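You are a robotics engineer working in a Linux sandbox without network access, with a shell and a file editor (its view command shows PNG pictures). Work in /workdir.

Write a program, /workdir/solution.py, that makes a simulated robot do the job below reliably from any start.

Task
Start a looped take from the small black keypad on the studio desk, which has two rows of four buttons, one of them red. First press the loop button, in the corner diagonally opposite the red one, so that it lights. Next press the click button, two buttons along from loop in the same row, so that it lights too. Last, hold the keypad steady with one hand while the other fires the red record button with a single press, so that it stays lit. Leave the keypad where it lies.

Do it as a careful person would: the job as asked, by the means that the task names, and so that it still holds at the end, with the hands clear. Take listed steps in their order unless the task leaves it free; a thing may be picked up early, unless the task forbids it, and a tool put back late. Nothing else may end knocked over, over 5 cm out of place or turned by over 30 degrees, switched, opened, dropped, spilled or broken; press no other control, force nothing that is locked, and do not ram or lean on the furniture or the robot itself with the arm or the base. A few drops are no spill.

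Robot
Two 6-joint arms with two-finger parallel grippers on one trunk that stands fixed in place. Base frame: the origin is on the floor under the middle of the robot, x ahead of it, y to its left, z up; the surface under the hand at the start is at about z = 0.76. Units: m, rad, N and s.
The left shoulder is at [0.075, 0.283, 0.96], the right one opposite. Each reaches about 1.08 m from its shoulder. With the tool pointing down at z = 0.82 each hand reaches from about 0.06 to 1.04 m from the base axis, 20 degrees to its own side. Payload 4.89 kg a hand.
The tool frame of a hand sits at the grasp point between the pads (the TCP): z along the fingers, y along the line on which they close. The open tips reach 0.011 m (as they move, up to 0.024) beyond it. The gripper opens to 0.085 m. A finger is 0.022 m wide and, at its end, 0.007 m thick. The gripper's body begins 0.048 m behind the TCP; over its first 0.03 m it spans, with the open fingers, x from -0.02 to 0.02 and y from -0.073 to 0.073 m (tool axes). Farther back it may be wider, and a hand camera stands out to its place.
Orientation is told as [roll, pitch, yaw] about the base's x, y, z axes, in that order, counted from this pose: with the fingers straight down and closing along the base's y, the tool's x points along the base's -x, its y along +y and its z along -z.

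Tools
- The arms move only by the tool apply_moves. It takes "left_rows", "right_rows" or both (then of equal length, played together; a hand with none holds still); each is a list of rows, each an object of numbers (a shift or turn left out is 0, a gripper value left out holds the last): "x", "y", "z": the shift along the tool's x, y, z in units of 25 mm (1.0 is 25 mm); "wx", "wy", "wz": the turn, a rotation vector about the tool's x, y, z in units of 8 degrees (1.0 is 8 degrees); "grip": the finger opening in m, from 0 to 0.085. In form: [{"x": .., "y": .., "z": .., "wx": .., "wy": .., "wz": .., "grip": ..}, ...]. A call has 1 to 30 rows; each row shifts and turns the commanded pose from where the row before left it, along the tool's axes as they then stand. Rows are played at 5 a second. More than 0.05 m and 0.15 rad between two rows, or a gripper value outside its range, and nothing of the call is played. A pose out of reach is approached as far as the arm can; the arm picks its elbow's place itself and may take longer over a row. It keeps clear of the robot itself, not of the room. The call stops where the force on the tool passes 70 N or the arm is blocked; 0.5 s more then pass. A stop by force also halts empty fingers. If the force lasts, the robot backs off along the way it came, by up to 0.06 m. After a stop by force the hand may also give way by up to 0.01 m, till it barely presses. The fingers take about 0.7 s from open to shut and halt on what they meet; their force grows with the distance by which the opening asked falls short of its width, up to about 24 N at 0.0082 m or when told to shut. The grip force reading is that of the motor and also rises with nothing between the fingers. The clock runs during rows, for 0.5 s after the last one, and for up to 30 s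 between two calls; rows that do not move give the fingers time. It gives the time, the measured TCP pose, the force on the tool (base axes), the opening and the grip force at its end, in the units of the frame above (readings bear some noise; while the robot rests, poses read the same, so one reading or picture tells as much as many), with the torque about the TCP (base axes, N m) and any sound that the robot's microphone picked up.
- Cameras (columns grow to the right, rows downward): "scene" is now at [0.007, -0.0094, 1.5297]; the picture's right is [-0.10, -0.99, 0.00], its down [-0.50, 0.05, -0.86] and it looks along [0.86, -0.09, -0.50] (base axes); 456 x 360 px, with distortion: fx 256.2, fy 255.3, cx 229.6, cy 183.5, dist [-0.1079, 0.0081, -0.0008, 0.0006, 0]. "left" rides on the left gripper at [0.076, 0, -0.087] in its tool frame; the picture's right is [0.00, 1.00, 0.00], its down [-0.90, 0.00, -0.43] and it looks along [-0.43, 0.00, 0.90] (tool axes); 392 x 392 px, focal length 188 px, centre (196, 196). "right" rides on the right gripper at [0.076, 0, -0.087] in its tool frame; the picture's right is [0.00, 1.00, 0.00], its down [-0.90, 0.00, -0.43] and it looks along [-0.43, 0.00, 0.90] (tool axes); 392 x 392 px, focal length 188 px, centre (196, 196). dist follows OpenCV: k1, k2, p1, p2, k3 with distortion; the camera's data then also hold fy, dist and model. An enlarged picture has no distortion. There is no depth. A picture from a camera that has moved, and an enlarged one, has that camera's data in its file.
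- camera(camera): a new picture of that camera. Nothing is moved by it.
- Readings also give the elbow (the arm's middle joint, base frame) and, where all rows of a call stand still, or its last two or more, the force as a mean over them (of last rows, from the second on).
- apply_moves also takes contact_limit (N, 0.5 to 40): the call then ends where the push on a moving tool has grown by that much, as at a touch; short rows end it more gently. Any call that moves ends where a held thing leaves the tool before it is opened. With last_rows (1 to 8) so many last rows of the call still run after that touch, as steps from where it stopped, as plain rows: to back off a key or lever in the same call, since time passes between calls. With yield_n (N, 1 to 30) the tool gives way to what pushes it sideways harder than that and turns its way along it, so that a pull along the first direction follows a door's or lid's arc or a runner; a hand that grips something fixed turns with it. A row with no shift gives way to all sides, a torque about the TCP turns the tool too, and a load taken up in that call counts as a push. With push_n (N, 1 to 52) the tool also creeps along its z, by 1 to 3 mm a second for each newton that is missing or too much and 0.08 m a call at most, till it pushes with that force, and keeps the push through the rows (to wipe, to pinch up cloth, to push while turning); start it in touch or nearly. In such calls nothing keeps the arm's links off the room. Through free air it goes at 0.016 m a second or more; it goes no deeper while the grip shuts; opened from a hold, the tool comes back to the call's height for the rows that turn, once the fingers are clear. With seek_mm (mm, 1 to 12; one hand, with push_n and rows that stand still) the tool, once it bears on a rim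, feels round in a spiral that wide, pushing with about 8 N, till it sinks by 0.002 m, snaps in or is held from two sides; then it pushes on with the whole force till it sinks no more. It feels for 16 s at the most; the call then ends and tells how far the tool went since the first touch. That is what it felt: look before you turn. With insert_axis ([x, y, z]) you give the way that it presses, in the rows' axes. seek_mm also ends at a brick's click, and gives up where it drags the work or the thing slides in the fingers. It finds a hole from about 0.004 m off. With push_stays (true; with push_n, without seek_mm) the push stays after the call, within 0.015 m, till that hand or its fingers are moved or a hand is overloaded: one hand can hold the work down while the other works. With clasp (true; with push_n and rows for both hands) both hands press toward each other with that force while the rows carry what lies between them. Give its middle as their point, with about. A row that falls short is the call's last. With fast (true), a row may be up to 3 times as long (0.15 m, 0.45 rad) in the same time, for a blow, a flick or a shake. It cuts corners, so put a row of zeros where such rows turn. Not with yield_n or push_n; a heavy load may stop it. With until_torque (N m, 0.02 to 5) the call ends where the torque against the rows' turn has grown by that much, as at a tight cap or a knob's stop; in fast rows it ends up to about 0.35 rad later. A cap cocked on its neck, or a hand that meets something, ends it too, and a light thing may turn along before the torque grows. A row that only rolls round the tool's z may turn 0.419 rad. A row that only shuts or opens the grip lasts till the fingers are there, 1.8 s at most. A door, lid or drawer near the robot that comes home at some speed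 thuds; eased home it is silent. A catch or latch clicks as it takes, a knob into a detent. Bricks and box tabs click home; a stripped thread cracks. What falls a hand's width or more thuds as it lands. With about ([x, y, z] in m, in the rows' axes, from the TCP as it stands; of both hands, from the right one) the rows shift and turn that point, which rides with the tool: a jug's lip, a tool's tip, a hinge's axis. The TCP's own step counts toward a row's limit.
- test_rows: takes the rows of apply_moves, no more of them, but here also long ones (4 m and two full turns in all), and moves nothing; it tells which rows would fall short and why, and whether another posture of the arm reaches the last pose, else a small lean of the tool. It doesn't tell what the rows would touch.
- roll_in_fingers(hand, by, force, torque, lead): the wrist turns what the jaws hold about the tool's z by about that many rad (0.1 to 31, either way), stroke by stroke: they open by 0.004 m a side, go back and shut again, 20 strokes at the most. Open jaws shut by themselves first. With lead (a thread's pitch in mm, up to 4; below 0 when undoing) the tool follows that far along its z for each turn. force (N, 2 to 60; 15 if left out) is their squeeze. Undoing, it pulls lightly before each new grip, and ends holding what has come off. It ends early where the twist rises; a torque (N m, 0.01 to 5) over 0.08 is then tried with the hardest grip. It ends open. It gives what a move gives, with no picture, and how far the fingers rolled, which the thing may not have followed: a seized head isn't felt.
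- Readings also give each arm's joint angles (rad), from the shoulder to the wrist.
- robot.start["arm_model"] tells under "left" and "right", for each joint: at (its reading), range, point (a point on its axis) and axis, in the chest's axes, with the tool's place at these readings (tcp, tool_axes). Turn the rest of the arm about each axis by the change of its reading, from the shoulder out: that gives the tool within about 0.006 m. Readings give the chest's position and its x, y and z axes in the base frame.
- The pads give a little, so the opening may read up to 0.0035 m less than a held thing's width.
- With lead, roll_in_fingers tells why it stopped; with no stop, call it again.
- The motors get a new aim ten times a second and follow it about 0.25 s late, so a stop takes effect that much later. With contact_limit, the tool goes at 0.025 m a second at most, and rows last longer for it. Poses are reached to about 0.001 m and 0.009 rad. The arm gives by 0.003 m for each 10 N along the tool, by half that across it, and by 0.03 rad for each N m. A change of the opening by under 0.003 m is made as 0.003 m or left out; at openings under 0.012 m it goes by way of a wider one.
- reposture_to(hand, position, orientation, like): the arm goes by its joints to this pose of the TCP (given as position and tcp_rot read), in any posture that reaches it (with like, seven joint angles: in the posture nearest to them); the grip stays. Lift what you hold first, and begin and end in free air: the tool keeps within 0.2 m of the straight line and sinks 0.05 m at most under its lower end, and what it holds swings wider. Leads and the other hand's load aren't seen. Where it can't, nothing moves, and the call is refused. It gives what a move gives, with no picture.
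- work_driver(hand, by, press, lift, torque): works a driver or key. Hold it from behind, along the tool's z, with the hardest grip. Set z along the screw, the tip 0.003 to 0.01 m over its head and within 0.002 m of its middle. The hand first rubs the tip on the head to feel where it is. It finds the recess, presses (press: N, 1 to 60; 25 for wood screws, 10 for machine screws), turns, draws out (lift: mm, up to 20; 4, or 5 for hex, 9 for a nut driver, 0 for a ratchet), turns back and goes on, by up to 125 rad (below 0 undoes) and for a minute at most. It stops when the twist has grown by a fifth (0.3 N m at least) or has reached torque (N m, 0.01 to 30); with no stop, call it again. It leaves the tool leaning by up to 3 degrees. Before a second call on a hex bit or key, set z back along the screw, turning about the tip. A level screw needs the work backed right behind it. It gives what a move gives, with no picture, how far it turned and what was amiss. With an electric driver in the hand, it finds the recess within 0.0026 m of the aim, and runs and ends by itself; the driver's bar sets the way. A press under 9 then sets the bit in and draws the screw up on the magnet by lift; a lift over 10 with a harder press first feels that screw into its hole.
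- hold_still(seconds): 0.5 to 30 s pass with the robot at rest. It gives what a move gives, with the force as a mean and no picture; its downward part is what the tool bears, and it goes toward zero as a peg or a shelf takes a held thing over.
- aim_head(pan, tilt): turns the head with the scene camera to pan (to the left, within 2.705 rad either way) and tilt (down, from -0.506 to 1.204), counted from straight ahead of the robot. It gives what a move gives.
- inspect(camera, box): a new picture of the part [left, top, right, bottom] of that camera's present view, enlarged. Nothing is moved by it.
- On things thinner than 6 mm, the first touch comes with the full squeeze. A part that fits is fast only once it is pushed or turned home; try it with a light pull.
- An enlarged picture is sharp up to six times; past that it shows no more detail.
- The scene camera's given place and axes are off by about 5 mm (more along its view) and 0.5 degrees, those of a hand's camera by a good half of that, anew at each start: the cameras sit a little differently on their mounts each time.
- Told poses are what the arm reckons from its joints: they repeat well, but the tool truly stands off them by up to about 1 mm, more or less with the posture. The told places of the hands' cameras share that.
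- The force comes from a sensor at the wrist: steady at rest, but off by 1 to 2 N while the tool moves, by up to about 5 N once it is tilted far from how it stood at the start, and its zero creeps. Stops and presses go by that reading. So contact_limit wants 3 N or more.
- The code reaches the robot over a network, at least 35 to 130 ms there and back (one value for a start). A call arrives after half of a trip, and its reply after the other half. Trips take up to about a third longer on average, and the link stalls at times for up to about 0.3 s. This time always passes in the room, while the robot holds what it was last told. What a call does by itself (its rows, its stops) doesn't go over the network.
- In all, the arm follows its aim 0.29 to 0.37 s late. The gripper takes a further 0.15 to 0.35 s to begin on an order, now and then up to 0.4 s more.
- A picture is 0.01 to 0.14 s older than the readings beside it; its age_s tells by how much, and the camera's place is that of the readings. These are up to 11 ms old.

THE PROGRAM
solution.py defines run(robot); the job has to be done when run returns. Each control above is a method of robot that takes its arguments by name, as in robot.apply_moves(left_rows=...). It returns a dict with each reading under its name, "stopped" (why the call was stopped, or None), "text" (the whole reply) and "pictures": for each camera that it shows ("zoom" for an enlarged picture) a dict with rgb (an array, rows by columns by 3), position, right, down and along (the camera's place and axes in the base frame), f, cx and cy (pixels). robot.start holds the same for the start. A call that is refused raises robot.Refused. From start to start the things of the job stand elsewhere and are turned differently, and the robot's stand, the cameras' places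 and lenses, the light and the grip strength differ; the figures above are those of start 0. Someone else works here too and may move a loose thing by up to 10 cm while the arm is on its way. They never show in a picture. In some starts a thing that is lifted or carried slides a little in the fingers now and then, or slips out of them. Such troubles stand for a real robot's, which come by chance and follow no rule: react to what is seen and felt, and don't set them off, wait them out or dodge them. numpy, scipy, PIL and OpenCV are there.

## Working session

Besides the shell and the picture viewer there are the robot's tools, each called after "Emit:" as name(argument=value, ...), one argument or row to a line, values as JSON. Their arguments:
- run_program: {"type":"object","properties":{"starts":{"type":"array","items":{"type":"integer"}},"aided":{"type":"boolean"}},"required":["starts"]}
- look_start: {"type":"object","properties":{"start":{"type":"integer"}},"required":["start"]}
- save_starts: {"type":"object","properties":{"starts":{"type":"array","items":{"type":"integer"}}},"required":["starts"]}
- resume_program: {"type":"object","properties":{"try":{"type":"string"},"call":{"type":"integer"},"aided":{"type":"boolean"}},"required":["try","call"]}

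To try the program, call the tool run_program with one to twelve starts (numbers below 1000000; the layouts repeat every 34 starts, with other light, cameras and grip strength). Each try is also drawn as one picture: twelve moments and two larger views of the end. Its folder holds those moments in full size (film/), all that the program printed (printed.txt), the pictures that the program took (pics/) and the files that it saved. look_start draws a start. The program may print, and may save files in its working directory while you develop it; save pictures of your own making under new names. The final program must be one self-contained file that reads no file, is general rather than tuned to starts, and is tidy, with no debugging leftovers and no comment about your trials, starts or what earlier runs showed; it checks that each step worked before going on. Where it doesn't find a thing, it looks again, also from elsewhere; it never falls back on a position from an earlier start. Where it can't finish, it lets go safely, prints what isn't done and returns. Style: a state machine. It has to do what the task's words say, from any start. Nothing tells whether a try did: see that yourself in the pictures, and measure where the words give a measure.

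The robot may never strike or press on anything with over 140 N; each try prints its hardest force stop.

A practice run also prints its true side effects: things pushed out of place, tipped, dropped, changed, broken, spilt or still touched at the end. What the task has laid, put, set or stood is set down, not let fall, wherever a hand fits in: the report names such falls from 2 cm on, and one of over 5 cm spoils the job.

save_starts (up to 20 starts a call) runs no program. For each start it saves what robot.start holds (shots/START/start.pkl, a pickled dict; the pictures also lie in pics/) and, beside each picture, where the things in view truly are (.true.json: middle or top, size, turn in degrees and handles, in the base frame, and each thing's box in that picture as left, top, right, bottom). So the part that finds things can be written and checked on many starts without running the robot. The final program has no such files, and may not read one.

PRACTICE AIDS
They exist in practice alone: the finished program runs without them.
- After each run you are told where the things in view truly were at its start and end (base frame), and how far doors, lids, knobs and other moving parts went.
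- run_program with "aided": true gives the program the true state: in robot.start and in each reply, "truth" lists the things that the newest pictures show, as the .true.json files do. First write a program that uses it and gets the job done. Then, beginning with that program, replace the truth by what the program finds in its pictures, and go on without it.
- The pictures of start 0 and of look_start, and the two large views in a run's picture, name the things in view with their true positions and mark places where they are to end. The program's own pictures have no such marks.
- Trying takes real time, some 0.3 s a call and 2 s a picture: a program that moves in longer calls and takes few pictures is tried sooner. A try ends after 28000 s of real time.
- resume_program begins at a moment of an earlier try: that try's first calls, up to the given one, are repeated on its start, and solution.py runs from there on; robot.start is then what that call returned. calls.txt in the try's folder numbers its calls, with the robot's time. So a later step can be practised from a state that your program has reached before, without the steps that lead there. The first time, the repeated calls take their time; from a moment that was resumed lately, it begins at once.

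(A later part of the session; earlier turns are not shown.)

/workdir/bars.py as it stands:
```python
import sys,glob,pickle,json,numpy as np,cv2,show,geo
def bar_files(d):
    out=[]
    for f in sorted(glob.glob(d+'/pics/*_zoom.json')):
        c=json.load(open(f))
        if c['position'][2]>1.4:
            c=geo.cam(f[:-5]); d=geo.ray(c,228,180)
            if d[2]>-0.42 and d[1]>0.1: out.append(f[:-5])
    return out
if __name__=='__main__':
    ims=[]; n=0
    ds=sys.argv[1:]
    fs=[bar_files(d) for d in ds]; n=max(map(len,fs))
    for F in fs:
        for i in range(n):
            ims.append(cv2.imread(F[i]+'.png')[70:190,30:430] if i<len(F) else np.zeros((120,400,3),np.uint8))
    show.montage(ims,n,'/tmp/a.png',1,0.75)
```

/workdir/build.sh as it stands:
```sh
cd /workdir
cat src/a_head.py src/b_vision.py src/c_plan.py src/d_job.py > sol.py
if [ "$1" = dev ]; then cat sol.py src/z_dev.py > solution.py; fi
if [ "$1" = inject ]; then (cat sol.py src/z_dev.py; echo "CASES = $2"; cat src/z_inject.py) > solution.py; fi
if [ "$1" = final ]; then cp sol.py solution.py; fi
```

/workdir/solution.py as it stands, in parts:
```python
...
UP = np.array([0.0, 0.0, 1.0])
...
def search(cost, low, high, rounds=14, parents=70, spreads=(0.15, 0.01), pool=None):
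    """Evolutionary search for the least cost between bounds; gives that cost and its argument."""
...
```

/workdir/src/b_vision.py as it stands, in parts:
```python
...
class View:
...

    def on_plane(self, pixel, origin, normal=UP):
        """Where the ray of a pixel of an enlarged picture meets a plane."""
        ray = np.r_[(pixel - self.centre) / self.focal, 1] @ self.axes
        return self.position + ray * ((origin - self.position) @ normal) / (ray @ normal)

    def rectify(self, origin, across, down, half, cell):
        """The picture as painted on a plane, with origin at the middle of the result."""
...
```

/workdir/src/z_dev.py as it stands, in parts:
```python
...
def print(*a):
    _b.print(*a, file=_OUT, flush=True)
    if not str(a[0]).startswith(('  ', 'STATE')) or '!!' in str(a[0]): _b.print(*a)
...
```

```bash
cd /workdir && sed -n 420,760p solution.py
```

```text
class Console(Face):
    """The sloping rack console, by its blue panel."""

    SIZE = np.array([0.483, 0.178])
    FOOT = 0.046
    SLOPE = np.radians(28)
    CONTRAST = 0.2

    @staticmethod
    def colour(red, green, blue):
        return np.clip(2 * (green - red) / (green + red + 4) + 0.2, 0, 1) * (blue > 1.4 * green)

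    def distance(self, points):
        """Distance from the console's body, and from the layer of its knobs and switches."""
        right, up, out = np.moveaxis((points - self.corner) @ self.axes, -1, 0)
        back = up * np.cos(self.SLOPE) - out * np.sin(self.SLOPE)
        out = out + np.maximum(back - self.SIZE[1] * np.cos(self.SLOPE), 0) * np.sin(self.SLOPE)
        body = np.stack([out - 0.01, -0.018 - right, -0.07 - back], axis=-1)
        knobs = np.stack([out - 0.025, 0.045 - right, 0.015 - back], axis=-1)
        return np.minimum(*(box_distance(np.maximum(beyond + 1, 0), 1) for beyond in (body, knobs)))


# ---------------------------------------------------------------- planning
# A pose is (x, y, z, heading, tilt, roll): the tool leans by tilt from straight down toward
# heading, then rolls about its own axis. Roll is not wrapped, as the wrist can't turn through.

def tool_axes(poses):
    return Rotation.from_euler("ZYZ", poses[..., -3:] * [1, -1, -1]).as_matrix() @ FINGERS_DOWN


def nearest_posture(axes, posture):
    """The heading, tilt and roll that give these tool axes and lie nearest to a posture."""
    along = axes[:, 2]
    options = []
    for sign in (1, -1):
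        heading = posture[0] + wrap(np.arctan2(sign * along[1], sign * along[0]) - posture[0])
        tilt = sign * np.arctan2(np.hypot(*along[:2]), -along[2])
        x, y, _ = axes[:, 0] @ tool_axes(np.array([heading, tilt, 0]))
        options.append(np.array([heading, tilt, posture[2] + wrap(np.arctan2(y, x) - posture[2])]))
    return min(options, key=lambda option: np.abs(option - posture).sum())


def carried(poses, points):
    """Points given in tool axes, for each of the poses, in the base frame."""
    return poses[:, None, :3] + points @ tool_axes(poses).transpose(0, 2, 1)


def fingertip(axes, normal):
    """From the TCP to the spot where the shut fingers first meet a plane with this normal."""
    corners = PAD_END @ np.swapaxes(axes, -1, -2)
    heights = corners @ normal
    lowest = heights.min(axis=-1, keepdims=True)
    weights = np.exp((lowest - heights) / 0.003)
    spot = (corners * weights[..., None]).sum(axis=-2) / weights.sum(axis=-1, keepdims=True)
    return spot + (lowest - (spot @ normal)[..., None]) * normal


def touching(spots, postures, normal):
    return np.concatenate([spots - fingertip(tool_axes(postures), normal), postures], axis=-1)


def hovering(poses):
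    """Above poses that touch the keypad, and so far aside that the hand's camera sees the spot."""
    axes = tool_axes(poses)
    hover = poses.copy()
    hover[..., :2] -= 0.035 * unit(axes[..., :2, 0])
    hover[..., 2] = DESK_Z + HOVER_HEIGHT - fingertip(axes, UP)[..., 2]
    return hover


def shifted(poses, shift):
    return poses + np.r_[shift, 0, 0, 0]


def sweep(poses):
    """Poses one row apart along straight legs through the given ones."""
    path = [poses[0][None]]
    for first, last in zip(poses, poses[1:]):
        change = last - first
        rows = max(np.linalg.norm(change[:3]) / 0.025, np.abs(change[3:]).sum() / 0.13, 1)
        path.append(np.linspace(first, last, int(np.ceil(rows)) + 1)[1:])
    return np.concatenate(path)


def shortfall(value, least, wanted):
    """A cost that is 0 from wanted up, 1 at least, and rises steeply below that."""
    lack = np.maximum((wanted - value) / (wanted - least), 0)
    return lack ** 2 + 400 * np.maximum(lack - 1, 0)


def crowding(first, second):
    """The cost of the least distance between two arms, each given as balls."""
    squares = dot(first, first)[:, :, None] + dot(second, second)[:, None] - 2 * first @ second.transpose(0, 2, 1)
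    gap = (np.sqrt(np.abs(squares)) - np.add.outer(RADII, RADII)).min(axis=(1, 2))
    return shortfall(gap, 0.012, 0.035)


class Arm:
    """The build of one arm, taken from the robot's own model of it, and its present pose."""

    def __init__(self, start, name):
        model = start["arm_model"][name]
        points, axes = np.array(model["point"]), np.array(model["axis"])
        self.name = name
        self.side = np.sign(points[0, 1])
        self.base = points[0] + start["chest position"]
        self.forearm_offset, self.wrist_offset = (points[[4, 5]] - points[0]) @ axes[1]
        self.upper_arm, self.forearm = (
            np.linalg.norm(np.cross(points[last] - points[first], axes[1])) for first, last in ((0, 3), (3, 4)))
        self.wrist_link = abs((points[6] - points[5]) @ axes[5])
        self.hand_length = abs((model["tcp"] - points[5]) @ axes[6])
        self.twist_limit = model["range"][6][1]
        self.parked = np.array([0.58, 0.38 * self.side, DESK_Z + 0.19, 0, 0.45, 0])
        self.pose = np.r_[start[name + "_position"], 0, 0, -start[name + "_tcp_rot"][2]]

    @property
    def is_parked(self):
        return np.all(abs(self.pose - self.parked) < np.repeat([0.015, 0.1], 3))

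    def shape(self, poses):
        """Balls round the hand, wrist and forearm at each pose, and the cost of straining joints."""
        axes = tool_axes(poses)
        centre = poses[:, :3] - self.hand_length * axes[..., 2]
        x, y, _ = (centre - self.base).T
        heading = np.arctan2(y, x) - np.arcsin(self.wrist_offset / np.hypot(x, y))
        ahead, aside = level_direction(heading), level_direction(heading + np.pi / 2)
        link = np.cross(axes[..., 2], aside)
        squareness = np.linalg.norm(link, axis=1)
        link = unit(link)
        bend = centre - self.wrist_link * link
        wrist = bend + (self.forearm_offset - self.wrist_offset) * aside
        out, up = dot(wrist - self.base, ahead), wrist[:, 2] - self.base[2]
        reach = np.hypot(out, up)
        cosine = (reach ** 2 + self.forearm ** 2 - self.upper_arm ** 2) / (2 * reach * self.forearm)
        rise = np.arccos(np.clip(cosine, -1, 1)) - np.arctan2(up, out)
        to_elbow = np.sin(rise)[:, None] * UP - np.cos(rise)[:, None] * ahead
        links = ([centre - length * link for length in (0.045, 0.085, 0.12)]
                 + [bend + share * (wrist - bend) for share in (0.35, 0.7, 1.1)]
                 + [wrist + length * to_elbow for length in (0.05, 0.11, 0.18)])
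        twist = poses[:, 5] + wrap(np.arctan2(dot(link, axes[..., 1]), -dot(link, axes[..., 0])) - poses[:, 5])
        strain = (shortfall(self.upper_arm + self.forearm - reach, 0.004, 0.025)
                  + shortfall(self.twist_limit - abs(twist), 0.04, 0.15) + shortfall(squareness, 0.35, 0.6))
        return np.concatenate([carried(poses, HAND_BALLS[:, :3]), np.stack(links, axis=1)], axis=1), strain


Hold = namedtuple("Hold", "holder spot posture press_posture")


class Planner:
    """Chooses poses that are in reach and clear of the furniture, other keys and the other arm."""

    def __init__(self, start):
        self.arms = {name: Arm(start, name) for name in HANDS}
        self.furniture = []
        mount = View(start["pictures"]["left"])
        axes = Rotation.from_euler("xyz", start["left_tcp_rot"]).as_matrix() @ FINGERS_DOWN
        self.lens = (mount.position - start["left_position"]) @ axes
        self.clear_sight = unit(mount.axes[2] - 0.3 * mount.axes[1]) @ axes

    def other(self, arm):
        return self.arms[HANDS[arm.name == "left"]]

    def cost(self, arm, poses, other_balls=None):
        balls, cost = arm.shape(poses)
        over_desk = (balls[:, 2:, 2] - RADII[2:]).min(axis=1) - DESK_Z
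        cost += shortfall(over_desk, 0.033, 0.05)
        for thing in self.furniture:
            cost += shortfall((thing.distance(balls) - RADII).min(axis=1), 0.008, 0.035)
        return cost if other_balls is None else cost + crowding(balls, other_balls)

    def keys_in_sight(self, keypad, poses):
        """How many keys the hand's camera sees past the shut fingers."""
        rays = (keypad.keys - poses[:, None, :3]) @ tool_axes(poses) - self.lens
        reach = (self.lens[0] - PAD_END[:, 0].max()) / np.maximum(-rays[..., :1], 1e-3)
        _, y, z = np.moveaxis(self.lens + reach * rays, -1, 0)
        return np.clip(np.maximum(z - 0.03, np.minimum(abs(y) - 0.018, z + 0.005)) / 0.008, 0, 1).sum(axis=1)

    def contact_cost(self, arm, keypad, poses, key=None, other_balls=None):
        """The cost of hovering and then touching the keypad, on the given key or on the case."""
        fingers = (carried(poses, FINGER_POINTS) - keypad.origin) @ keypad.axes + KEY_RISE * UP
        spare = np.min([box_distance(fingers - place, np.r_[KEY_HALF, KEY_RISE]).min(axis=1)
                        for index, place in enumerate(KEYS) if index != key], axis=0)
        steepness = unit(tool_axes(poses) @ self.lens) @ keypad.normal
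        hidden = np.maximum(4 - self.keys_in_sight(keypad, shifted(poses, POISED_HEIGHT * keypad.normal)), 0)
        return (self.cost(arm, poses, other_balls) + 0.5 * self.cost(arm, hovering(poses), other_balls)
                + shortfall(spare, 0.003, 0.008) + shortfall(steepness, 0.2, 0.75)
                + 0.3 * poses[:, 4] ** 2 + 0.1 * hidden)

    @staticmethod
    def bounds(arm, keypad):
        """The range of postures (heading, tilt, roll) to choose from."""
        x, y, _ = keypad.origin - arm.base
        heading = np.arctan2(y, x)
        return np.array([[heading - 1.0, 0.25, -3.8], [heading + 1.0, 1.1, 3.8]])

    @staticmethod
    def pressing(keypad, key, postures):
        return touching(keypad.keys[key] - KEY_TRAVEL * keypad.normal, postures, keypad.normal)

    @staticmethod
    def holding(keypad, spots, postures):
        local = np.concatenate([spots, np.full_like(spots[..., :1], -KEY_RISE)], axis=-1)
        return touching(keypad.point(local), postures, keypad.normal)

    def plan_look(self, arm, keypad, roll, nearest=0.18):
        """A pose with about this roll from which the hand's camera sees the keypad, or None."""
        def looking(choices):
            sight = self.lens + choices[:, :1] * self.clear_sight
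            return np.c_[keypad.origin - (tool_axes(choices) @ sight[..., None])[..., 0], choices[:, 1:]]

        def cost(choices):
            poses = looking(choices)
            tips = poses[:, 2] + fingertip(tool_axes(poses), UP)[:, 2] - DESK_Z
            steepness = -(tool_axes(poses) @ self.clear_sight) @ keypad.normal
            return (self.cost(arm, poses) + self.cost(arm, shifted(poses, [0.02, 0, -0.01]))
                    + shortfall(tips, HOVER_HEIGHT, 0.075) + shortfall(steepness, 0.4, 0.9)
                    + 4 * choices[:, 0] + 0.3 * (poses[:, 5] - roll) ** 2)

        low, high = self.bounds(arm, keypad)
        least, best = search(cost, [nearest, *low[:2], roll - 0.5], [0.4, *high[:2], roll + 0.5], 8, 25)
        return looking(best[None])[0] if least < TOO_TIGHT else None

    def plan_press(self, keypad, key, limit=BLOCKED):
        """The arm and posture that press this key best while the other arm is parked."""
        options = []
        for arm in self.arms.values():
            def cost(postures):
                return (self.contact_cost(arm, keypad, self.pressing(keypad, key, postures), key)
                        + 0.05 * abs(postures[:, 2] - arm.pose[5]))

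            least, posture = search(cost, *self.bounds(arm, keypad), 10, 40)
            options.append((least + 0.3 * arm.is_parked, arm, posture))
        least, arm, posture = min(options, key=lambda option: option[0])
        if least >= limit:
            raise Stuck("no hand can reach the key with room to spare")
        return arm, posture

    def plan_hold(self, keypad):
        """Where one hand holds the case and how the other presses record, on both fingers if it can."""
        for both_fingers, limit in ((True, TOO_TIGHT), (False, BLOCKED)):
            options = [self._hold_with(holder, keypad, both_fingers) for holder in self.arms.values()]
            least, hold = min(options, key=lambda option: option[0])
            if least < limit:
                return hold
        raise Stuck("there is no room for both hands at the keypad")

    def _hold_with(self, holder, keypad, both_fingers):
        presser = self.other(holder)

        def holding(choices):
            postures = choices[:, 2:5].copy()
            if both_fingers:
                x, y, _ = (keypad.normal @ tool_axes(postures)).T
                postures[:, 2] += wrap(2 * np.arctan2(y, x)) / 2
            return self.holding(keypad, choices[:, :2], postures)

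        def pressing(choices):
            return self.pressing(keypad, RED, choices[:, -3:])

        def hold_cost(choices):
            inset = -box_distance(choices[:, :2], CASE_HALF)
            return self.contact_cost(holder, keypad, holding(choices)) + shortfall(inset, 0.005, 0.01)

        def press_cost(choices, other_balls=None):
            return self.contact_cost(presser, keypad, pressing(choices), RED, other_balls)

        def cost(choices):
            return hold_cost(choices) + press_cost(choices, holder.shape(holding(choices))[0])

        bounds = np.c_[[-CASE_HALF, CASE_HALF], self.bounds(holder, keypad), self.bounds(presser, keypad)]
        holds, hold_costs = shortlist(hold_cost, *bounds[:, :5], 12000)
        presses, press_costs = shortlist(press_cost, *bounds[:, 5:], 3000)
        press_balls = presser.shape(pressing(presses))[0]
        pairs = np.array([crowding(press_balls, balls[None]) for balls in holder.shape(holding(holds))[0]])
        pairs += np.add.outer(hold_costs, press_costs)
        pool = np.c_[holds, presses[pairs.argmin(axis=1)]]
        least, best = search(cost, *bounds, 16, 90, (0.06, 0.004), pool)
        return least, Hold(holder, best[:2], holding(best[None])[0, 3:], best[5:])

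    def plan_path(self, arm, goal):
        """Poses one row apart to a goal, by a detour where that is safer, and if they are clear."""
        other = self.other(arm)
        other_balls = other.shape(other.pose[None])[0]
        middle, shares = (arm.pose + goal) / 2, np.linspace(0, 1, 14)[:, None, None] ** 1.5

        def cost(detours):
            poses = np.concatenate([end + shares * (middle + detours - end) for end in (arm.pose, goal)])
            costs = self.cost(arm, poses.reshape(-1, 6), other_balls).reshape(len(poses), -1)
            return costs.max(axis=0) + costs.mean(axis=0) + np.linalg.norm(detours * np.repeat([3, 0.3], 3), axis=1)

        path = sweep([arm.pose, goal])
        costs = self.cost(arm, path, other_balls)
        if costs.max() > max(costs[0], costs[-1]) + 0.3:
            _, detour = search(cost, [-0.25, -0.2, 0, -0.8, -0.4, -1.5], [0.05, 0.2, 0.15, 0.8, 0.4, 1.5], 7, 12)
            path = sweep([arm.pose, middle + detour, goal])
            costs = self.cost(arm, path, other_balls)
        return path[1:], costs.max() < max(BLOCKED, costs[0] + 1)


# ---------------------------------------------------------------- the robot

class Rig:
    """Moves the arms through poses, takes pictures and keeps track of hands and keypad."""

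    def __init__(self, robot):
        self.robot = robot
        self.reading = robot.start
        self.scene = robot.start["pictures"]["scene"]
        self.planner = Planner(robot.start)
        self.tracker = Tracker()

    def measured(self, arm):
        turn = Rotation.from_euler("xyz", self.reading[arm.name + "_tcp_rot"])
        return np.array(self.reading[arm.name + "_position"]), turn.as_matrix() @ FINGERS_DOWN

    def support(self, arm):
        """The upward force on a hand, with the sensor's offset in it."""
        return self.reading[arm.name + "_force"][2]

    def rows(self, arm, poses):
        position, axes = self.measured(arm)
        rows = []
        for pose, next_axes in zip(poses, tool_axes(poses)):
            shift = (pose[:3] - position) @ axes / 0.025
            turn = Rotation.from_matrix(axes.T @ next_axes).as_rotvec() / np.radians(8)
            rows.append(dict(zip(("x", "y", "z", "wx", "wy", "wz"), np.r_[shift, turn].tolist()), grip=0.0))
            position, axes = pose[:3], next_axes
        return rows

    def play(self, arm, poses, **options):
        """One call that takes a shut hand through these poses, or as far as it gets."""
        self.reading = self.robot.apply_moves(**{arm.name + "_rows": self.rows(arm, poses)}, **options)
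        position, axes = self.measured(arm)
        passed = np.vstack([arm.pose, poses])
        misses = (np.linalg.norm(passed[:, :3] - position, axis=1)
                  + 0.1 * np.linalg.norm(tool_axes(passed) - axes, axis=(1, 2)))
        arm.pose = np.r_[position, nearest_posture(axes, passed[misses.argmin(), 3:])]
        return self.reading

    def follow(self, arm, path, **options):
```

```bash
cd /workdir && sed -n 760,1020p solution.py
```

```text
    def follow(self, arm, path, **options):
        """Go along a path and check that the hand arrives."""
        for part in np.array_split(path, -(-len(path) // 30)):
            stopped = self.play(arm, part, **options)["stopped"]
            position, axes = self.measured(arm)
            askew = Rotation.from_matrix(axes.T @ tool_axes(part[-1])).magnitude()
            if stopped or np.linalg.norm(position - part[-1, :3]) > 0.01 or askew > 0.07:
                raise Stuck(f"the {arm.name} hand did not arrive: {stopped or 'it fell short'}")

    def travel(self, arm, goal):
        path, clear = self.planner.plan_path(arm, goal)
        if not clear:
            raise Stuck(f"there is no clear way for the {arm.name} hand")
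        self.follow(arm, path)

    def back_off(self, arm):
        """Take fingers that are down among the keys up to where they hover."""
        hover = hovering(arm.pose)
        rise = hover[2] - arm.pose[2]
        if rise > 0.008:
            self.follow(arm, sweep([arm.pose, shifted(arm.pose, max(rise - 0.012, 0) * UP), hover])[1:])

    def park(self, arm):
        """Withdraw a hand, feeling its way where no way is clear."""
        if not arm.is_parked:
            self.back_off(arm)
            path, clear = self.planner.plan_path(arm, arm.parked)
            self.follow(arm, path, **({} if clear else {"contact_limit": 8}))

    def bear_down(self, arm, force):
        """Push straight down on what the hand touches, and keep it up till the hand is moved."""
        down = -UP @ self.measured(arm)[1]
        self.reading = self.robot.apply_moves(**{arm.name + "_rows": [{}] * 7}, push_n=max(force, 1),
                                              push_stays=True, insert_axis=down.tolist())
        arm.pose[:3] = self.measured(arm)[0]

    def aim_head(self, pan, tilt):
        self.robot.aim_head(pan=pan, tilt=tilt)
        self.scene = self.picture("scene")

    def picture(self, camera):
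        return self.robot.camera(camera=camera)["pictures"][camera]

    def close_up(self, camera, point, radius):
        """An enlarged view of what lies within radius of a point."""
        whole = self.tracker.view(camera, self.scene if camera == "scene" else self.picture(camera))
        size = np.array(whole.rgb.shape[1::-1])
        pixels = whole.focal[0] * radius / max((point - whole.position) @ whole.axes[2], 0.05)
        half = size / 2 * np.clip(2 * pixels / size[1], 1 / 6, 1)
        middle = np.clip(whole.project(point), half, size - half)
        box = np.round(np.r_[middle - half, middle + half]).astype(int).tolist()
        return self.tracker.view(camera, self.robot.inspect(camera=camera, box=box)["pictures"]["zoom"])

    def sight(self, camera, point, radius, expected=None):
        """Look for the keypad round a point; tells whether it was seen."""
        view = self.close_up(camera, point, radius)
        found = find_keypad(view, point, radius + 0.08, expected)
        if found:
            self.tracker.update(camera, view, *found)
        return bool(found)

    def confirm(self, arm, planned, allowed, held=False):
        """The keypad as it is seen now, which has to be about where it was planned for."""
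        cameras = [arm.name] if held else [arm.name, "scene", self.planner.other(arm).name]
        seen = any(self.sight(camera, planned.origin, 0.09, self.tracker.keypad) for camera in cameras)
        if not (seen or held):
            raise Lost("the keypad is out of sight")
        if self.tracker.keypad.distance(planned) > allowed:
            raise Lost("the keypad has moved")
        return self.tracker.keypad


# ---------------------------------------------------------------- the job

class Job:
    """A state machine. Each state does one step, checks it and gives the next state.

    clear_view -> survey -> find -> measure -> take_stock -> switch_on (loop) -> take_stock
    -> switch_on (click) -> take_stock -> steady -> record -> clear_view -> take_stock
    -> finish. After any trouble the machine goes back to clear_view and measures all anew.
    """

    def __init__(self, robot):
        self.rig = Rig(robot)
        self.planner = self.rig.planner
        self.troubles = (Lost, Stuck, robot.Refused)
        self.monitor = None
        self.hold = None
        self.unloaded = 0.0
        self.lit = set()
        self.fired = False

    def run(self):
        state, setbacks = self.clear_view, 0
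        while state is not None:
            try:
                state = state()
            except self.troubles as trouble:
                setbacks += 1
                state = self.clear_view if setbacks < MOST_SETBACKS else self.give_up(trouble)

    @property
    def tracker(self):
        return self.rig.tracker

    @property
    def todo(self):
        return [name for name in KEY_INDEX if name not in self.lit]

    @property
    def over(self):
        """Nothing more is to be pressed: record gets a single press, whatever comes of it."""
        return self.fired or not self.todo

    # States

    def clear_view(self):
        self.withdraw()
        return self.take_stock if self.over else self.survey

    def survey(self):
        self.rig.tracker = Tracker()
        for pan, tilt in HEAD_POSES:
            self.rig.aim_head(pan, tilt)
            if self.place_furniture():
                return self.find
        raise Lost("the monitor or the console was not found")

    def find(self):
        """Search the desk part by part with the head camera, then with the hand cameras."""
        rig = self.rig
        spots = [np.array([x, y, DESK_Z + KEYS_HEIGHT]) for x in (0.92, 0.7) for y in (0.05, 0.35, -0.25)]
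        if any(rig.sight("scene", spot, 0.22) for spot in spots):
            return self.measure
        for spot in spots:
            for arm in self.planner.arms.values():
                pose = self.planner.plan_look(arm, Keypad(*spot[:2], 0), 2.6, nearest=0.3)
                if pose is not None:
                    rig.travel(arm, pose)
                    seen = rig.sight(arm.name, spot, 0.22)
                    rig.park(arm)
                    if seen:
                        return self.measure
        raise Lost("the keypad was not found")

    def measure(self):
        """Look with a hand camera from opposite sides, which cancels its mounting error."""
        self.rig.sight("scene", self.tracker.keypad.origin, 0.09, self.tracker.keypad)
        keypad = self.tracker.keypad
        arm, posture = self.planner.plan_press(keypad, KEY_INDEX[self.todo[0]], limit=np.inf)
        side = np.copysign(1, posture[2])
        opposite = sorted((0, 2.8 * side), key=lambda roll: -abs(roll - posture[2]))
        for roll in (*opposite, 1.4 * side, -1.4 * side):
            if self.tracker.doubt < SURE_WITHIN:
                break
            pose = self.planner.plan_look(arm, keypad, roll)
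            if pose is not None:
                self.rig.travel(arm, pose)
                keypad = self.rig.confirm(arm, keypad, 0.04)
        if self.tracker.doubt > 2 * SURE_WITHIN:
            raise Lost("the keypad could not be measured closely enough")
        self.place_furniture()
        return self.take_stock

    def take_stock(self):
        """Choose the next step by the status bar, or by the clicks heard if it can't be read."""
        shown = self.monitor.read_bar(self.rig.close_up("scene", self.monitor.bar, 0.13))
        missing = set()
        if shown is not None:
            missing, self.lit = self.lit - shown, shown
        if self.over:
            return self.finish if all(arm.is_parked for arm in self.planner.arms.values()) else self.clear_view
        if missing:
            raise Stuck(f"{' and '.join(missing)} did not stay lit")
        return self.steady if self.todo[0] == "record" else self.switch_on

    def switch_on(self):
        name, keypad = self.todo[0], self.tracker.keypad
        arm, posture = self.planner.plan_press(keypad, KEY_INDEX[name])
        self.rig.park(self.planner.other(arm))
        keypad = self.reach(arm, keypad, lambda seen: self.planner.pressing(seen, KEY_INDEX[name], posture))
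        self.press(arm, keypad, name, posture)
        return self.take_stock

    def steady(self):
        rig, keypad = self.rig, self.tracker.keypad
        self.withdraw()
        hold = self.hold = self.planner.plan_hold(keypad)
        arm = hold.holder
        keypad = self.reach(arm, keypad, lambda seen: self.planner.holding(seen, hold.spot, hold.posture))
        contact = self.planner.holding(keypad, hold.spot, hold.posture)
        self.unloaded = rig.support(arm)
        descent = np.array([shifted(contact, height * UP) for height in DESCENT])
        if not rig.play(arm, descent, contact_limit=4)["stopped"] or abs(arm.pose[2] - contact[2]) > 0.004:
            raise Lost("the holding hand did not come down on the case")
        rig.bear_down(arm, HOLD_FORCE + self.unloaded)
        self.check_hold()
        return self.record

    def record(self):
        arm, posture = self.planner.other(self.hold.holder), self.hold.press_posture
        keypad = self.reach(arm, self.tracker.keypad, lambda seen: self.planner.pressing(seen, RED, posture), held=True)
        self.check_hold()
        self.press(arm, keypad, "record", posture)
        return self.clear_view

    def finish(self):
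        print(f"Not lit: {', '.join(self.todo)}" if self.todo else "The looped take is running.")

    def give_up(self, reason):
        try:
            self.withdraw()
        except self.troubles as trouble:
            print(f"The hands are not parked: {trouble}")
        print(f"Not done: {', '.join(self.todo) or 'the last check'} ({reason})")

    # Steps that the states share

    def withdraw(self):
        """Park both hands, one that holds the keypad last."""
        holder = self.hold and self.hold.holder
        for arm in sorted(self.planner.arms.values(), key=lambda arm: arm is holder):
            self.rig.park(arm)
        self.hold = None

    def place_furniture(self):
        view = self.tracker.view("scene", self.rig.scene)
        monitor, console = Monitor.find(view), Console.find(view)
        if monitor and console:
            self.monitor, self.planner.furniture = monitor, [monitor, console]
        return bool(monitor and console)

    def reach(self, arm, keypad, contact, held=False):
        """Poise the fingers just over the pose that contact gives for the keypad, as last seen."""
        self.rig.travel(arm, hovering(contact(keypad)))
        keypad = self.rig.confirm(arm, keypad, 0.006, held)
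        poised = shifted(contact(keypad), POISED_HEIGHT * keypad.normal)
        self.rig.follow(arm, sweep([arm.pose, poised])[1:], contact_limit=5)
        return self.rig.confirm(arm, keypad, 0.003, held)

    def press(self, arm, keypad, name, posture):
        """Push a key down till it bottoms, and come off it in the same call."""
        bottom = self.planner.pressing(keypad, KEY_INDEX[name], posture)
        heights = np.r_[DESCENT, DESCENT[-1] + [0.006, 0.016]]
        stroke = np.array([shifted(bottom, height * keypad.normal) for height in heights])
        clicked = "click" in str(self.rig.play(arm, stroke, contact_limit=PRESS_FORCE, last_rows=2).get("heard"))
        if clicked:
            self.lit.add(name)
            self.fired = name == "record"
        self.rig.back_off(arm)
        if not clicked:
            raise Stuck(f"the {name} button did not click")

    def check_hold(self):
        if self.rig.support(self.hold.holder) - self.unloaded < HOLD_FORCE / 2:
            raise Lost("the holding hand does not bear on the keypad")


def run(robot):
    Job(robot).run()
```

```bash
cd /workdir && python3 - <<'E'
import ast,re
src=open('solution.py').read()
t=ast.parse(src)
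names=[]
for n in ast.walk(t):
    if isinstance(n,(ast.FunctionDef,ast.ClassDef)): names.append(n.name)
for n in t.body:
    if isinstance(n,ast.Assign):
        for x in n.targets:
            if isinstance(x,ast.Name): names.append(x.id)
    if isinstance(n,ast.ClassDef):
        for m in n.body:
            if isinstance(m,ast.Assign):
                for x in m.targets:
                    if isinstance(x,ast.Name): names.append(x.id)
for nme in sorted(set(names)):
    c=len(re.findall(r'\b'+nme+r'\b',src))
    if c<2: print('once',nme)
# unused locals
for f in ast.walk(t):
    if isinstance(f,ast.FunctionDef):
        st={n.id for n in ast.walk(f) if isinstance(n,ast.Name) and isinstance(n.ctx,ast.Store)}|{a.arg for a in f.args.args}
        ld={n.id for n in ast.walk(f) if isinstance(n,ast.Name) and isinstance(n.ctx,ast.Load)}
        u=st-ld-{'_','self','cls'}
        if u: print(f.name,u)
attrs=set(re.findall(r'self\.(\w+)',src))
for a in attrs:
    if len(re.findall(r'\.'+a+r'\b',src))<2 and not re.search(r'def '+a+r'\b',src): print('attr',a)
print(max(len(l) for l in src.split('\n')))
print(re.findall(r'open\(|truth|imwrite|pickle|DEBUG|np\.save|np\.load',src))
E
```

```text
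once on_plane
guess_keypads {'score'}
colour {'red', 'blue'}
attr CREEP
attr BAR
120
[]
```

```bash
cd /workdir && grep -n "on_plane" -r src/ *.py | head; python3 - <<'E'
p='src/b_vision.py'
s=open(p).read()
old='''    def on_plane(self, pixel, origin, normal=UP):
        """Where the ray of a pixel of an enlarged picture meets a plane."""
        ray = np.r_[(pixel - self.centre) / self.focal, 1] @ self.axes
        return self.position + ray * ((origin - self.position) @ normal) / (ray @ normal)

'''
assert old in s
open(p,'w').write(s.replace(old,''))
E
sh build.sh final && python3 -c "import ast;ast.parse(open('solution.py').read())" && wc -l solution.py && md5sum solution.py && cat endbar.py && ls
```

```text
src/b_vision.py:20:    def on_plane(self, pixel, origin, normal=UP):
sol.py:135:    def on_plane(self, pixel, origin, normal=UP):
solution.py:135:    def on_plane(self, pixel, origin, normal=UP):
1014 solution.py
214c4e9d592f230af74da7f434580d7f  solution.py
import sys,cv2,numpy as np,show
from bars import bar_files
ims=[]
for d in sys.argv[1:]:
    im=cv2.imread(bar_files(d)[-1]+'.png')[110:250].copy()
    cv2.putText(im,d.split('/')[-1],(4,14),0,0.5,(0,255,255),1); ims.append(im)
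show.montage(ims,min(3,len(ims)),'/tmp/a.png',1)
bars.py
build.sh
endbar.py
geo.py
layouts.py
pics
runs
shots
show.py
sol.py
solution.py
src
start0
t_bar.py
t_bar0.py
t_cache.py
t_cmd.py
t_dbg.py
t_face.py
t_face2.py
t_filter.py
t_margin.py
t_moved.py
t_plan.py
t_touch.py
t_vis.py
tab.py
tools_list.py
weak.py
xlib.py
```

Emit:
run_program(
  starts=[408,409,410,411,412,413,414,415,416,417,418,419],
)

```text
start 408: the program ran to its end; ended at 121 s after 55 calls; force stops 0; side effects: none; picture: runs/019_start408/film.png
truly, at the start (base frame, m): transport keypad middle [0.928, 0.036, 0.774], turned -17.0 degrees; computer mouse middle [0.755, 0.155, 0.773], turned -125.0 degrees; equaliser air knob middle [0.914, -0.338, 0.821], turned to 135.0 degrees (shut 0.0, open 270.0); equaliser bite knob middle [0.931, -0.282, 0.821], turned to 135.0 degrees (shut 0.0, open 270.0); keyboard number pad plus key middle [0.785, 0.292, 0.77], slid to -0.0 (shut 0.0, open 0.002); keyboard number pad point key middle [0.785, 0.316, 0.77], slid to -0.0 (shut 0.0, open 0.002); keyboard arrow right key middle [0.763, 0.365, 0.77], slid to -0.0 (shut 0.0, open 0.002); keyboard number pad 0 key middle [0.786, 0.34, 0.77], slid to -0.0 (shut 0.0, open 0.002); keyboard number pad 3 key middle [0.808, 0.292, 0.77], slid to -0.0 (shut 0.0, open 0.002); keyboard number pad 2 key middle [0.809, 0.316, 0.77], slid to -0.0 (shut 0.0, open 0.002); keyboard number pad 1 key middle [0.809, 0.34, 0.77], slid to -0.0 (shut 0.0, open 0.002); keyboard number pad 6 key middle [0.831, 0.291, 0.77], slid to -0.0 (shut 0.0, open 0.002); keyboard number pad 5 key middle [0.832, 0.315, 0.77], slid to -0.0 (shut 0.0, open 0.002); keyboard number pad 4 key middle [0.832, 0.339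, 0.77], slid to -0.0 (shut 0.0, open 0.002); keyboard number pad 9 key middle [0.855, 0.291, 0.77], slid to -0.0 (shut 0.0, open 0.002); undo key middle [0.764, 0.461, 0.77], slid to -0.0 (shut 0.0, open 0.002)
truly, at the end (base frame, m): transport loop button middle [0.886, 0.032, 0.781], slid to -0.0 (shut 0.0, open 0.003); transport click button middle [0.936, 0.016, 0.781], slid to -0.0 (shut 0.0, open 0.003); transport keypad middle [0.929, 0.036, 0.774], turned -17.0 degrees; transport record button middle [0.972, 0.042, 0.787], slid to -0.0 (shut 0.0, open 0.003); save key middle [0.811, 0.412, 0.77], slid to -0.0 (shut 0.0, open 0.002); computer keyboard middle [0.812, 0.495, 0.764], turned -91.0 degrees; computer mouse middle [0.755, 0.155, 0.773], turned -125.0 degrees; equaliser air knob middle [0.914, -0.338, 0.821], turned to 135.0 degrees (shut 0.0, open 270.0); equaliser bite knob middle [0.931, -0.282, 0.821], turned to 135.0 degrees (shut 0.0, open 270.0); compressor makeup knob middle [0.981, -0.385, 0.866], turned to 0.0 degrees (shut 0.0, open 270.0); equaliser body knob middle [0.948, -0.227, 0.821], turned to 135.0 degrees (shut 0.0, open 270.0)
truly, parts that move: equaliser air knob turns from 0 (shut) to 270 (open) degrees: 135 at the start, 135 to 135 on the way, 135 at the end; equaliser bite knob turns from 0 (shut) to 270 (open) degrees: 135 at the start, 135 to 135 on the way, 135 at the end; keyboard number pad plus key slides from 0 (shut) to 2 (open) mm: -0 at the start, -0 to -0 on the way, -0 at the end; keyboard number pad point key slides from 0 (shut) to 2 (open) mm: -0 at the start, -0 to -0 on the way, -0 at the end; keyboard arrow right key slides from 0 (shut) to 2 (open) mm: -0 at the start, -0 to -0 on the way, -0 at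 the end; keyboard number pad 0 key slides from 0 (shut) to 2 (open) mm: -0 at the start, -0 to -0 on the way, -0 at the end; keyboard number pad 3 key slides from 0 (shut) to 2 (open) mm: -0 at the start, -0 to -0 on the way, -0 at the end; keyboard number pad 2 key slides from 0 (shut) to 2 (open) mm: -0 at the start, -0 to -0 on the way, -0 at the end
The looped take is running.

start 409: the program ran to its end; ended at 114 s after 54 calls; force stops 0; side effects: none; picture: runs/019_start409/film.png
truly, at the start (base frame, m): transport keypad middle [0.977, 0.039, 0.774], turned 176.0 degrees; keyboard number pad plus key middle [0.785, 0.292, 0.77], slid to -0.0 (shut 0.0, open 0.002); keyboard arrow right key middle [0.763, 0.365, 0.77], slid to -0.0 (shut 0.0, open 0.002); keyboard number pad point key middle [0.785, 0.316, 0.77], slid to -0.0 (shut 0.0, open 0.002); keyboard number pad 0 key middle [0.786, 0.34, 0.77], slid to -0.0 (shut 0.0, open 0.002); keyboard arrow down key middle [0.763, 0.389, 0.77], slid to -0.0 (shut 0.0, open 0.002); keyboard number pad 3 key middle [0.808, 0.292, 0.77], slid to -0.0 (shut 0.0, open 0.002); keyboard number pad 2 key middle [0.809, 0.316, 0.77], slid to -0.0 (shut 0.0, open 0.002); computer mouse middle [0.755, 0.155, 0.773], turned -125.0 degrees; keyboard arrow left key middle [0.764, 0.413, 0.77], slid to -0.0 (shut 0.0, open 0.002); keyboard number pad 1 key middle [0.809, 0.34, 0.77], slid to -0.0 (shut 0.0, open 0.002); keyboard arrow up key middle [0.787, 0.388, 0.77], slid to -0.0 (shut 0.0, open 0.002); keyboard number pad 6 key middle [0.831, 0.291, 0.77], slid to -0.0 (shut 0.0, open 0.002); keyboard number pad 5 key middle [0.832, 0.315, 0.77], slid to -0.0 (shut 0.0, open 0.002);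 keyboard number pad 4 key middle [0.832, 0.339, 0.77], slid to -0.0 (shut 0.0, open 0.002); save key middle [0.811, 0.412, 0.77], slid to -0.0 (shut 0.0, open 0.002)
truly, at the end (base frame, m): transport loop button middle [1.017, 0.053, 0.781], slid to -0.0 (shut 0.0, open 0.003); transport click button middle [0.965, 0.057, 0.781], slid to -0.0 (shut 0.0, open 0.003); transport keypad middle [0.977, 0.039, 0.774], turned 176.0 degrees; transport record button middle [0.937, 0.023, 0.787], slid to -0.0 (shut 0.0, open 0.003); computer keyboard middle [0.812, 0.495, 0.764], turned -91.0 degrees; computer mouse middle [0.755, 0.155, 0.773], turned -125.0 degrees; equaliser bite knob middle [0.931, -0.282, 0.821], turned to 135.0 degrees (shut 0.0, open 270.0); equaliser body knob middle [0.948, -0.227, 0.821], turned to 135.0 degrees (shut 0.0, open 270.0)
truly, parts that move: keyboard number pad plus key slides from 0 (shut) to 2 (open) mm: -0 at the start, -0 to -0 on the way, -0 at the end; keyboard arrow right key slides from 0 (shut) to 2 (open) mm: -0 at the start, -0 to -0 on the way, -0 at the end; keyboard number pad point key slides from 0 (shut) to 2 (open) mm: -0 at the start, -0 to -0 on the way, -0 at the end; keyboard number pad 0 key slides from 0 (shut) to 2 (open) mm: -0 at the start, -0 to -0 on the way, -0 at the end; keyboard arrow down key slides from 0 (shut) to 2 (open) mm: -0 at the start, -0 to -0 on the way, -0 at the end; keyboard number pad 3 key slides from 0 (shut) to 2 (open) mm: -0 at the start, -0 to -0 on the way, -0 at the end; keyboard number pad 2 key slides from 0 (shut) to 2 (open) mm: -0 at the start, -0 to -0 on the way, -0 at the end; keyboard arrow left key slides from 0 (shut) to 2 (open) mm: -0 at the start, -0 to -0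 on the way, -0 at the end
The looped take is running.

start 410: the program ran to its end; ended at 109 s after 54 calls; force stops 0; side effects: none; picture: runs/019_start410/film.png
truly, at the start (base frame, m): transport keypad middle [0.966, -0.018, 0.774], turned -100.0 degrees; transport record button middle [0.977, -0.06, 0.787], slid to -0.0 (shut 0.0, open 0.003); equaliser bite knob middle [0.931, -0.332, 0.821], turned to 135.0 degrees (shut 0.0, open 270.0); equaliser body knob middle [0.948, -0.277, 0.821], turned to 135.0 degrees (shut 0.0, open 270.0); equaliser air knob middle [0.914, -0.388, 0.821], turned to 135.0 degrees (shut 0.0, open 270.0); equaliser bass knob middle [0.965, -0.221, 0.821], turned to 135.0 degrees (shut 0.0, open 270.0); compressor attack dial middle [0.999, -0.378, 0.866], turned to 0.0 degrees (shut 0.0, open 180.0); keyboard arrow right key middle [0.763, 0.315, 0.77], slid to -0.0 (shut 0.0, open 0.002); computer mouse middle [0.755, 0.105, 0.773], turned -125.0 degrees; keyboard number pad plus key middle [0.785, 0.242, 0.77], slid to -0.0 (shut 0.0, open 0.002); keyboard number pad point key middle [0.785, 0.266, 0.77], slid to -0.0 (shut 0.0, open 0.002); keyboard arrow down key middle [0.763, 0.339, 0.77], slid to -0.0 (shut 0.0, open 0.002); keyboard number pad 0 key middle [0.786, 0.29, 0.77], slid to -0.0 (shut 0.0, open 0.002); keyboard arrow left key middle [0.764, 0.363, 0.77], slid to -0.0 (shut 0.0, open 0.002); keyboard number pad 3 key middle [0.808, 0.242, 0.77], slid to -0.0 (shut 0.0, open 0.002); keyboard arrow up key middle [0.787, 0.338, 0.77], slid to -0.0 (shut 0.0, open 0.002)
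truly, at the end (base frame, m): transport loop button middle [0.957, 0.023, 0.781], slid to -0.0 (shut 0.0, open 0.003); transport click button middle [0.947, -0.028, 0.781], slid to -0.0 (shut 0.0, open 0.003); transport keypad middle [0.966, -0.018, 0.774], turned -100.0 degrees; transport record button middle [0.977, -0.06, 0.787], slid to -0.0 (shut 0.0, open 0.003); computer keyboard middle [0.812, 0.445, 0.764], turned -91.0 degrees; computer mouse middle [0.755, 0.105, 0.773], turned -125.0 degrees; equaliser body knob middle [0.948, -0.277, 0.821], turned to 135.0 degrees (shut 0.0, open 270.0)
truly, parts that move: transport record button slides from 0 (shut) to 3 (open) mm: -0 at the start, -0 to -0 on the way, -0 at the end; equaliser bite knob turns from 0 (shut) to 270 (open) degrees: 135 at the start, 135 to 135 on the way, 135 at the end; equaliser body knob turns from 0 (shut) to 270 (open) degrees: 135 at the start, 135 to 135 on the way, 135 at the end; equaliser air knob turns from 0 (shut) to 270 (open) degrees: 135 at the start, 135 to 135 on the way, 135 at the end; equaliser bass knob turns from 0 (shut) to 270 (open) degrees: 135 at the start, 135 to 135 on the way, 135 at the end; compressor attack dial turns from 0 (shut) to 180 (open) degrees: 0 at the start, 0 to 0 on the way, 0 at the end; keyboard arrow right key slides from 0 (shut) to 2 (open) mm: -0 at the start, -0 to -0 on the way, -0 at the end; keyboard number pad plus key slides from 0 (shut) to 2 (open) mm: -0 at the start, -0 to -0 on the way, -0 at the end
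The looped take is running.

start 411: the program ran to its end; ended at 116 s after 56 calls; force stops 0; side effects: none; picture: runs/019_start411/film.png
truly, at the start (base frame, m): transport loop button middle [0.878, 0.181, 0.781], slid to -0.0 (shut 0.0, open 0.003); transport keypad middle [0.897, 0.143, 0.774], turned -87.0 degrees; keyboard arrow right key middle [0.763, 0.365, 0.77], slid to -0.0 (shut 0.0, open 0.002); keyboard arrow down key middle [0.763, 0.389, 0.77], slid to -0.0 (shut 0.0, open 0.002); keyboard number pad point key middle [0.785, 0.316, 0.77], slid to -0.0 (shut 0.0, open 0.002); keyboard number pad 0 key middle [0.786, 0.34, 0.77], slid to -0.0 (shut 0.0, open 0.002); keyboard arrow left key middle [0.764, 0.413, 0.77], slid to -0.0 (shut 0.0, open 0.002); keyboard number pad plus key middle [0.785, 0.292, 0.77], slid to -0.0 (shut 0.0, open 0.002); keyboard arrow up key middle [0.787, 0.388, 0.77], slid to -0.0 (shut 0.0, open 0.002); keyboard number pad 2 key middle [0.809, 0.316, 0.77], slid to -0.0 (shut 0.0, open 0.002); keyboard number pad 1 key middle [0.809, 0.34, 0.77], slid to -0.0 (shut 0.0, open 0.002); keyboard number pad 3 key middle [0.808, 0.292, 0.77], slid to -0.0 (shut 0.0, open 0.002); undo key middle [0.764, 0.461, 0.77], slid to -0.0 (shut 0.0, open 0.002); save key middle [0.811, 0.412, 0.77], slid to -0.0 (shut 0.0, open 0.002); keyboard number pad 5 key middle [0.832, 0.315, 0.77], slid to -0.0 (shut 0.0, open 0.002); keyboard number pad 4 key middle [0.832, 0.339, 0.77], slid to -0.0 (shut 0.0, open 0.002)
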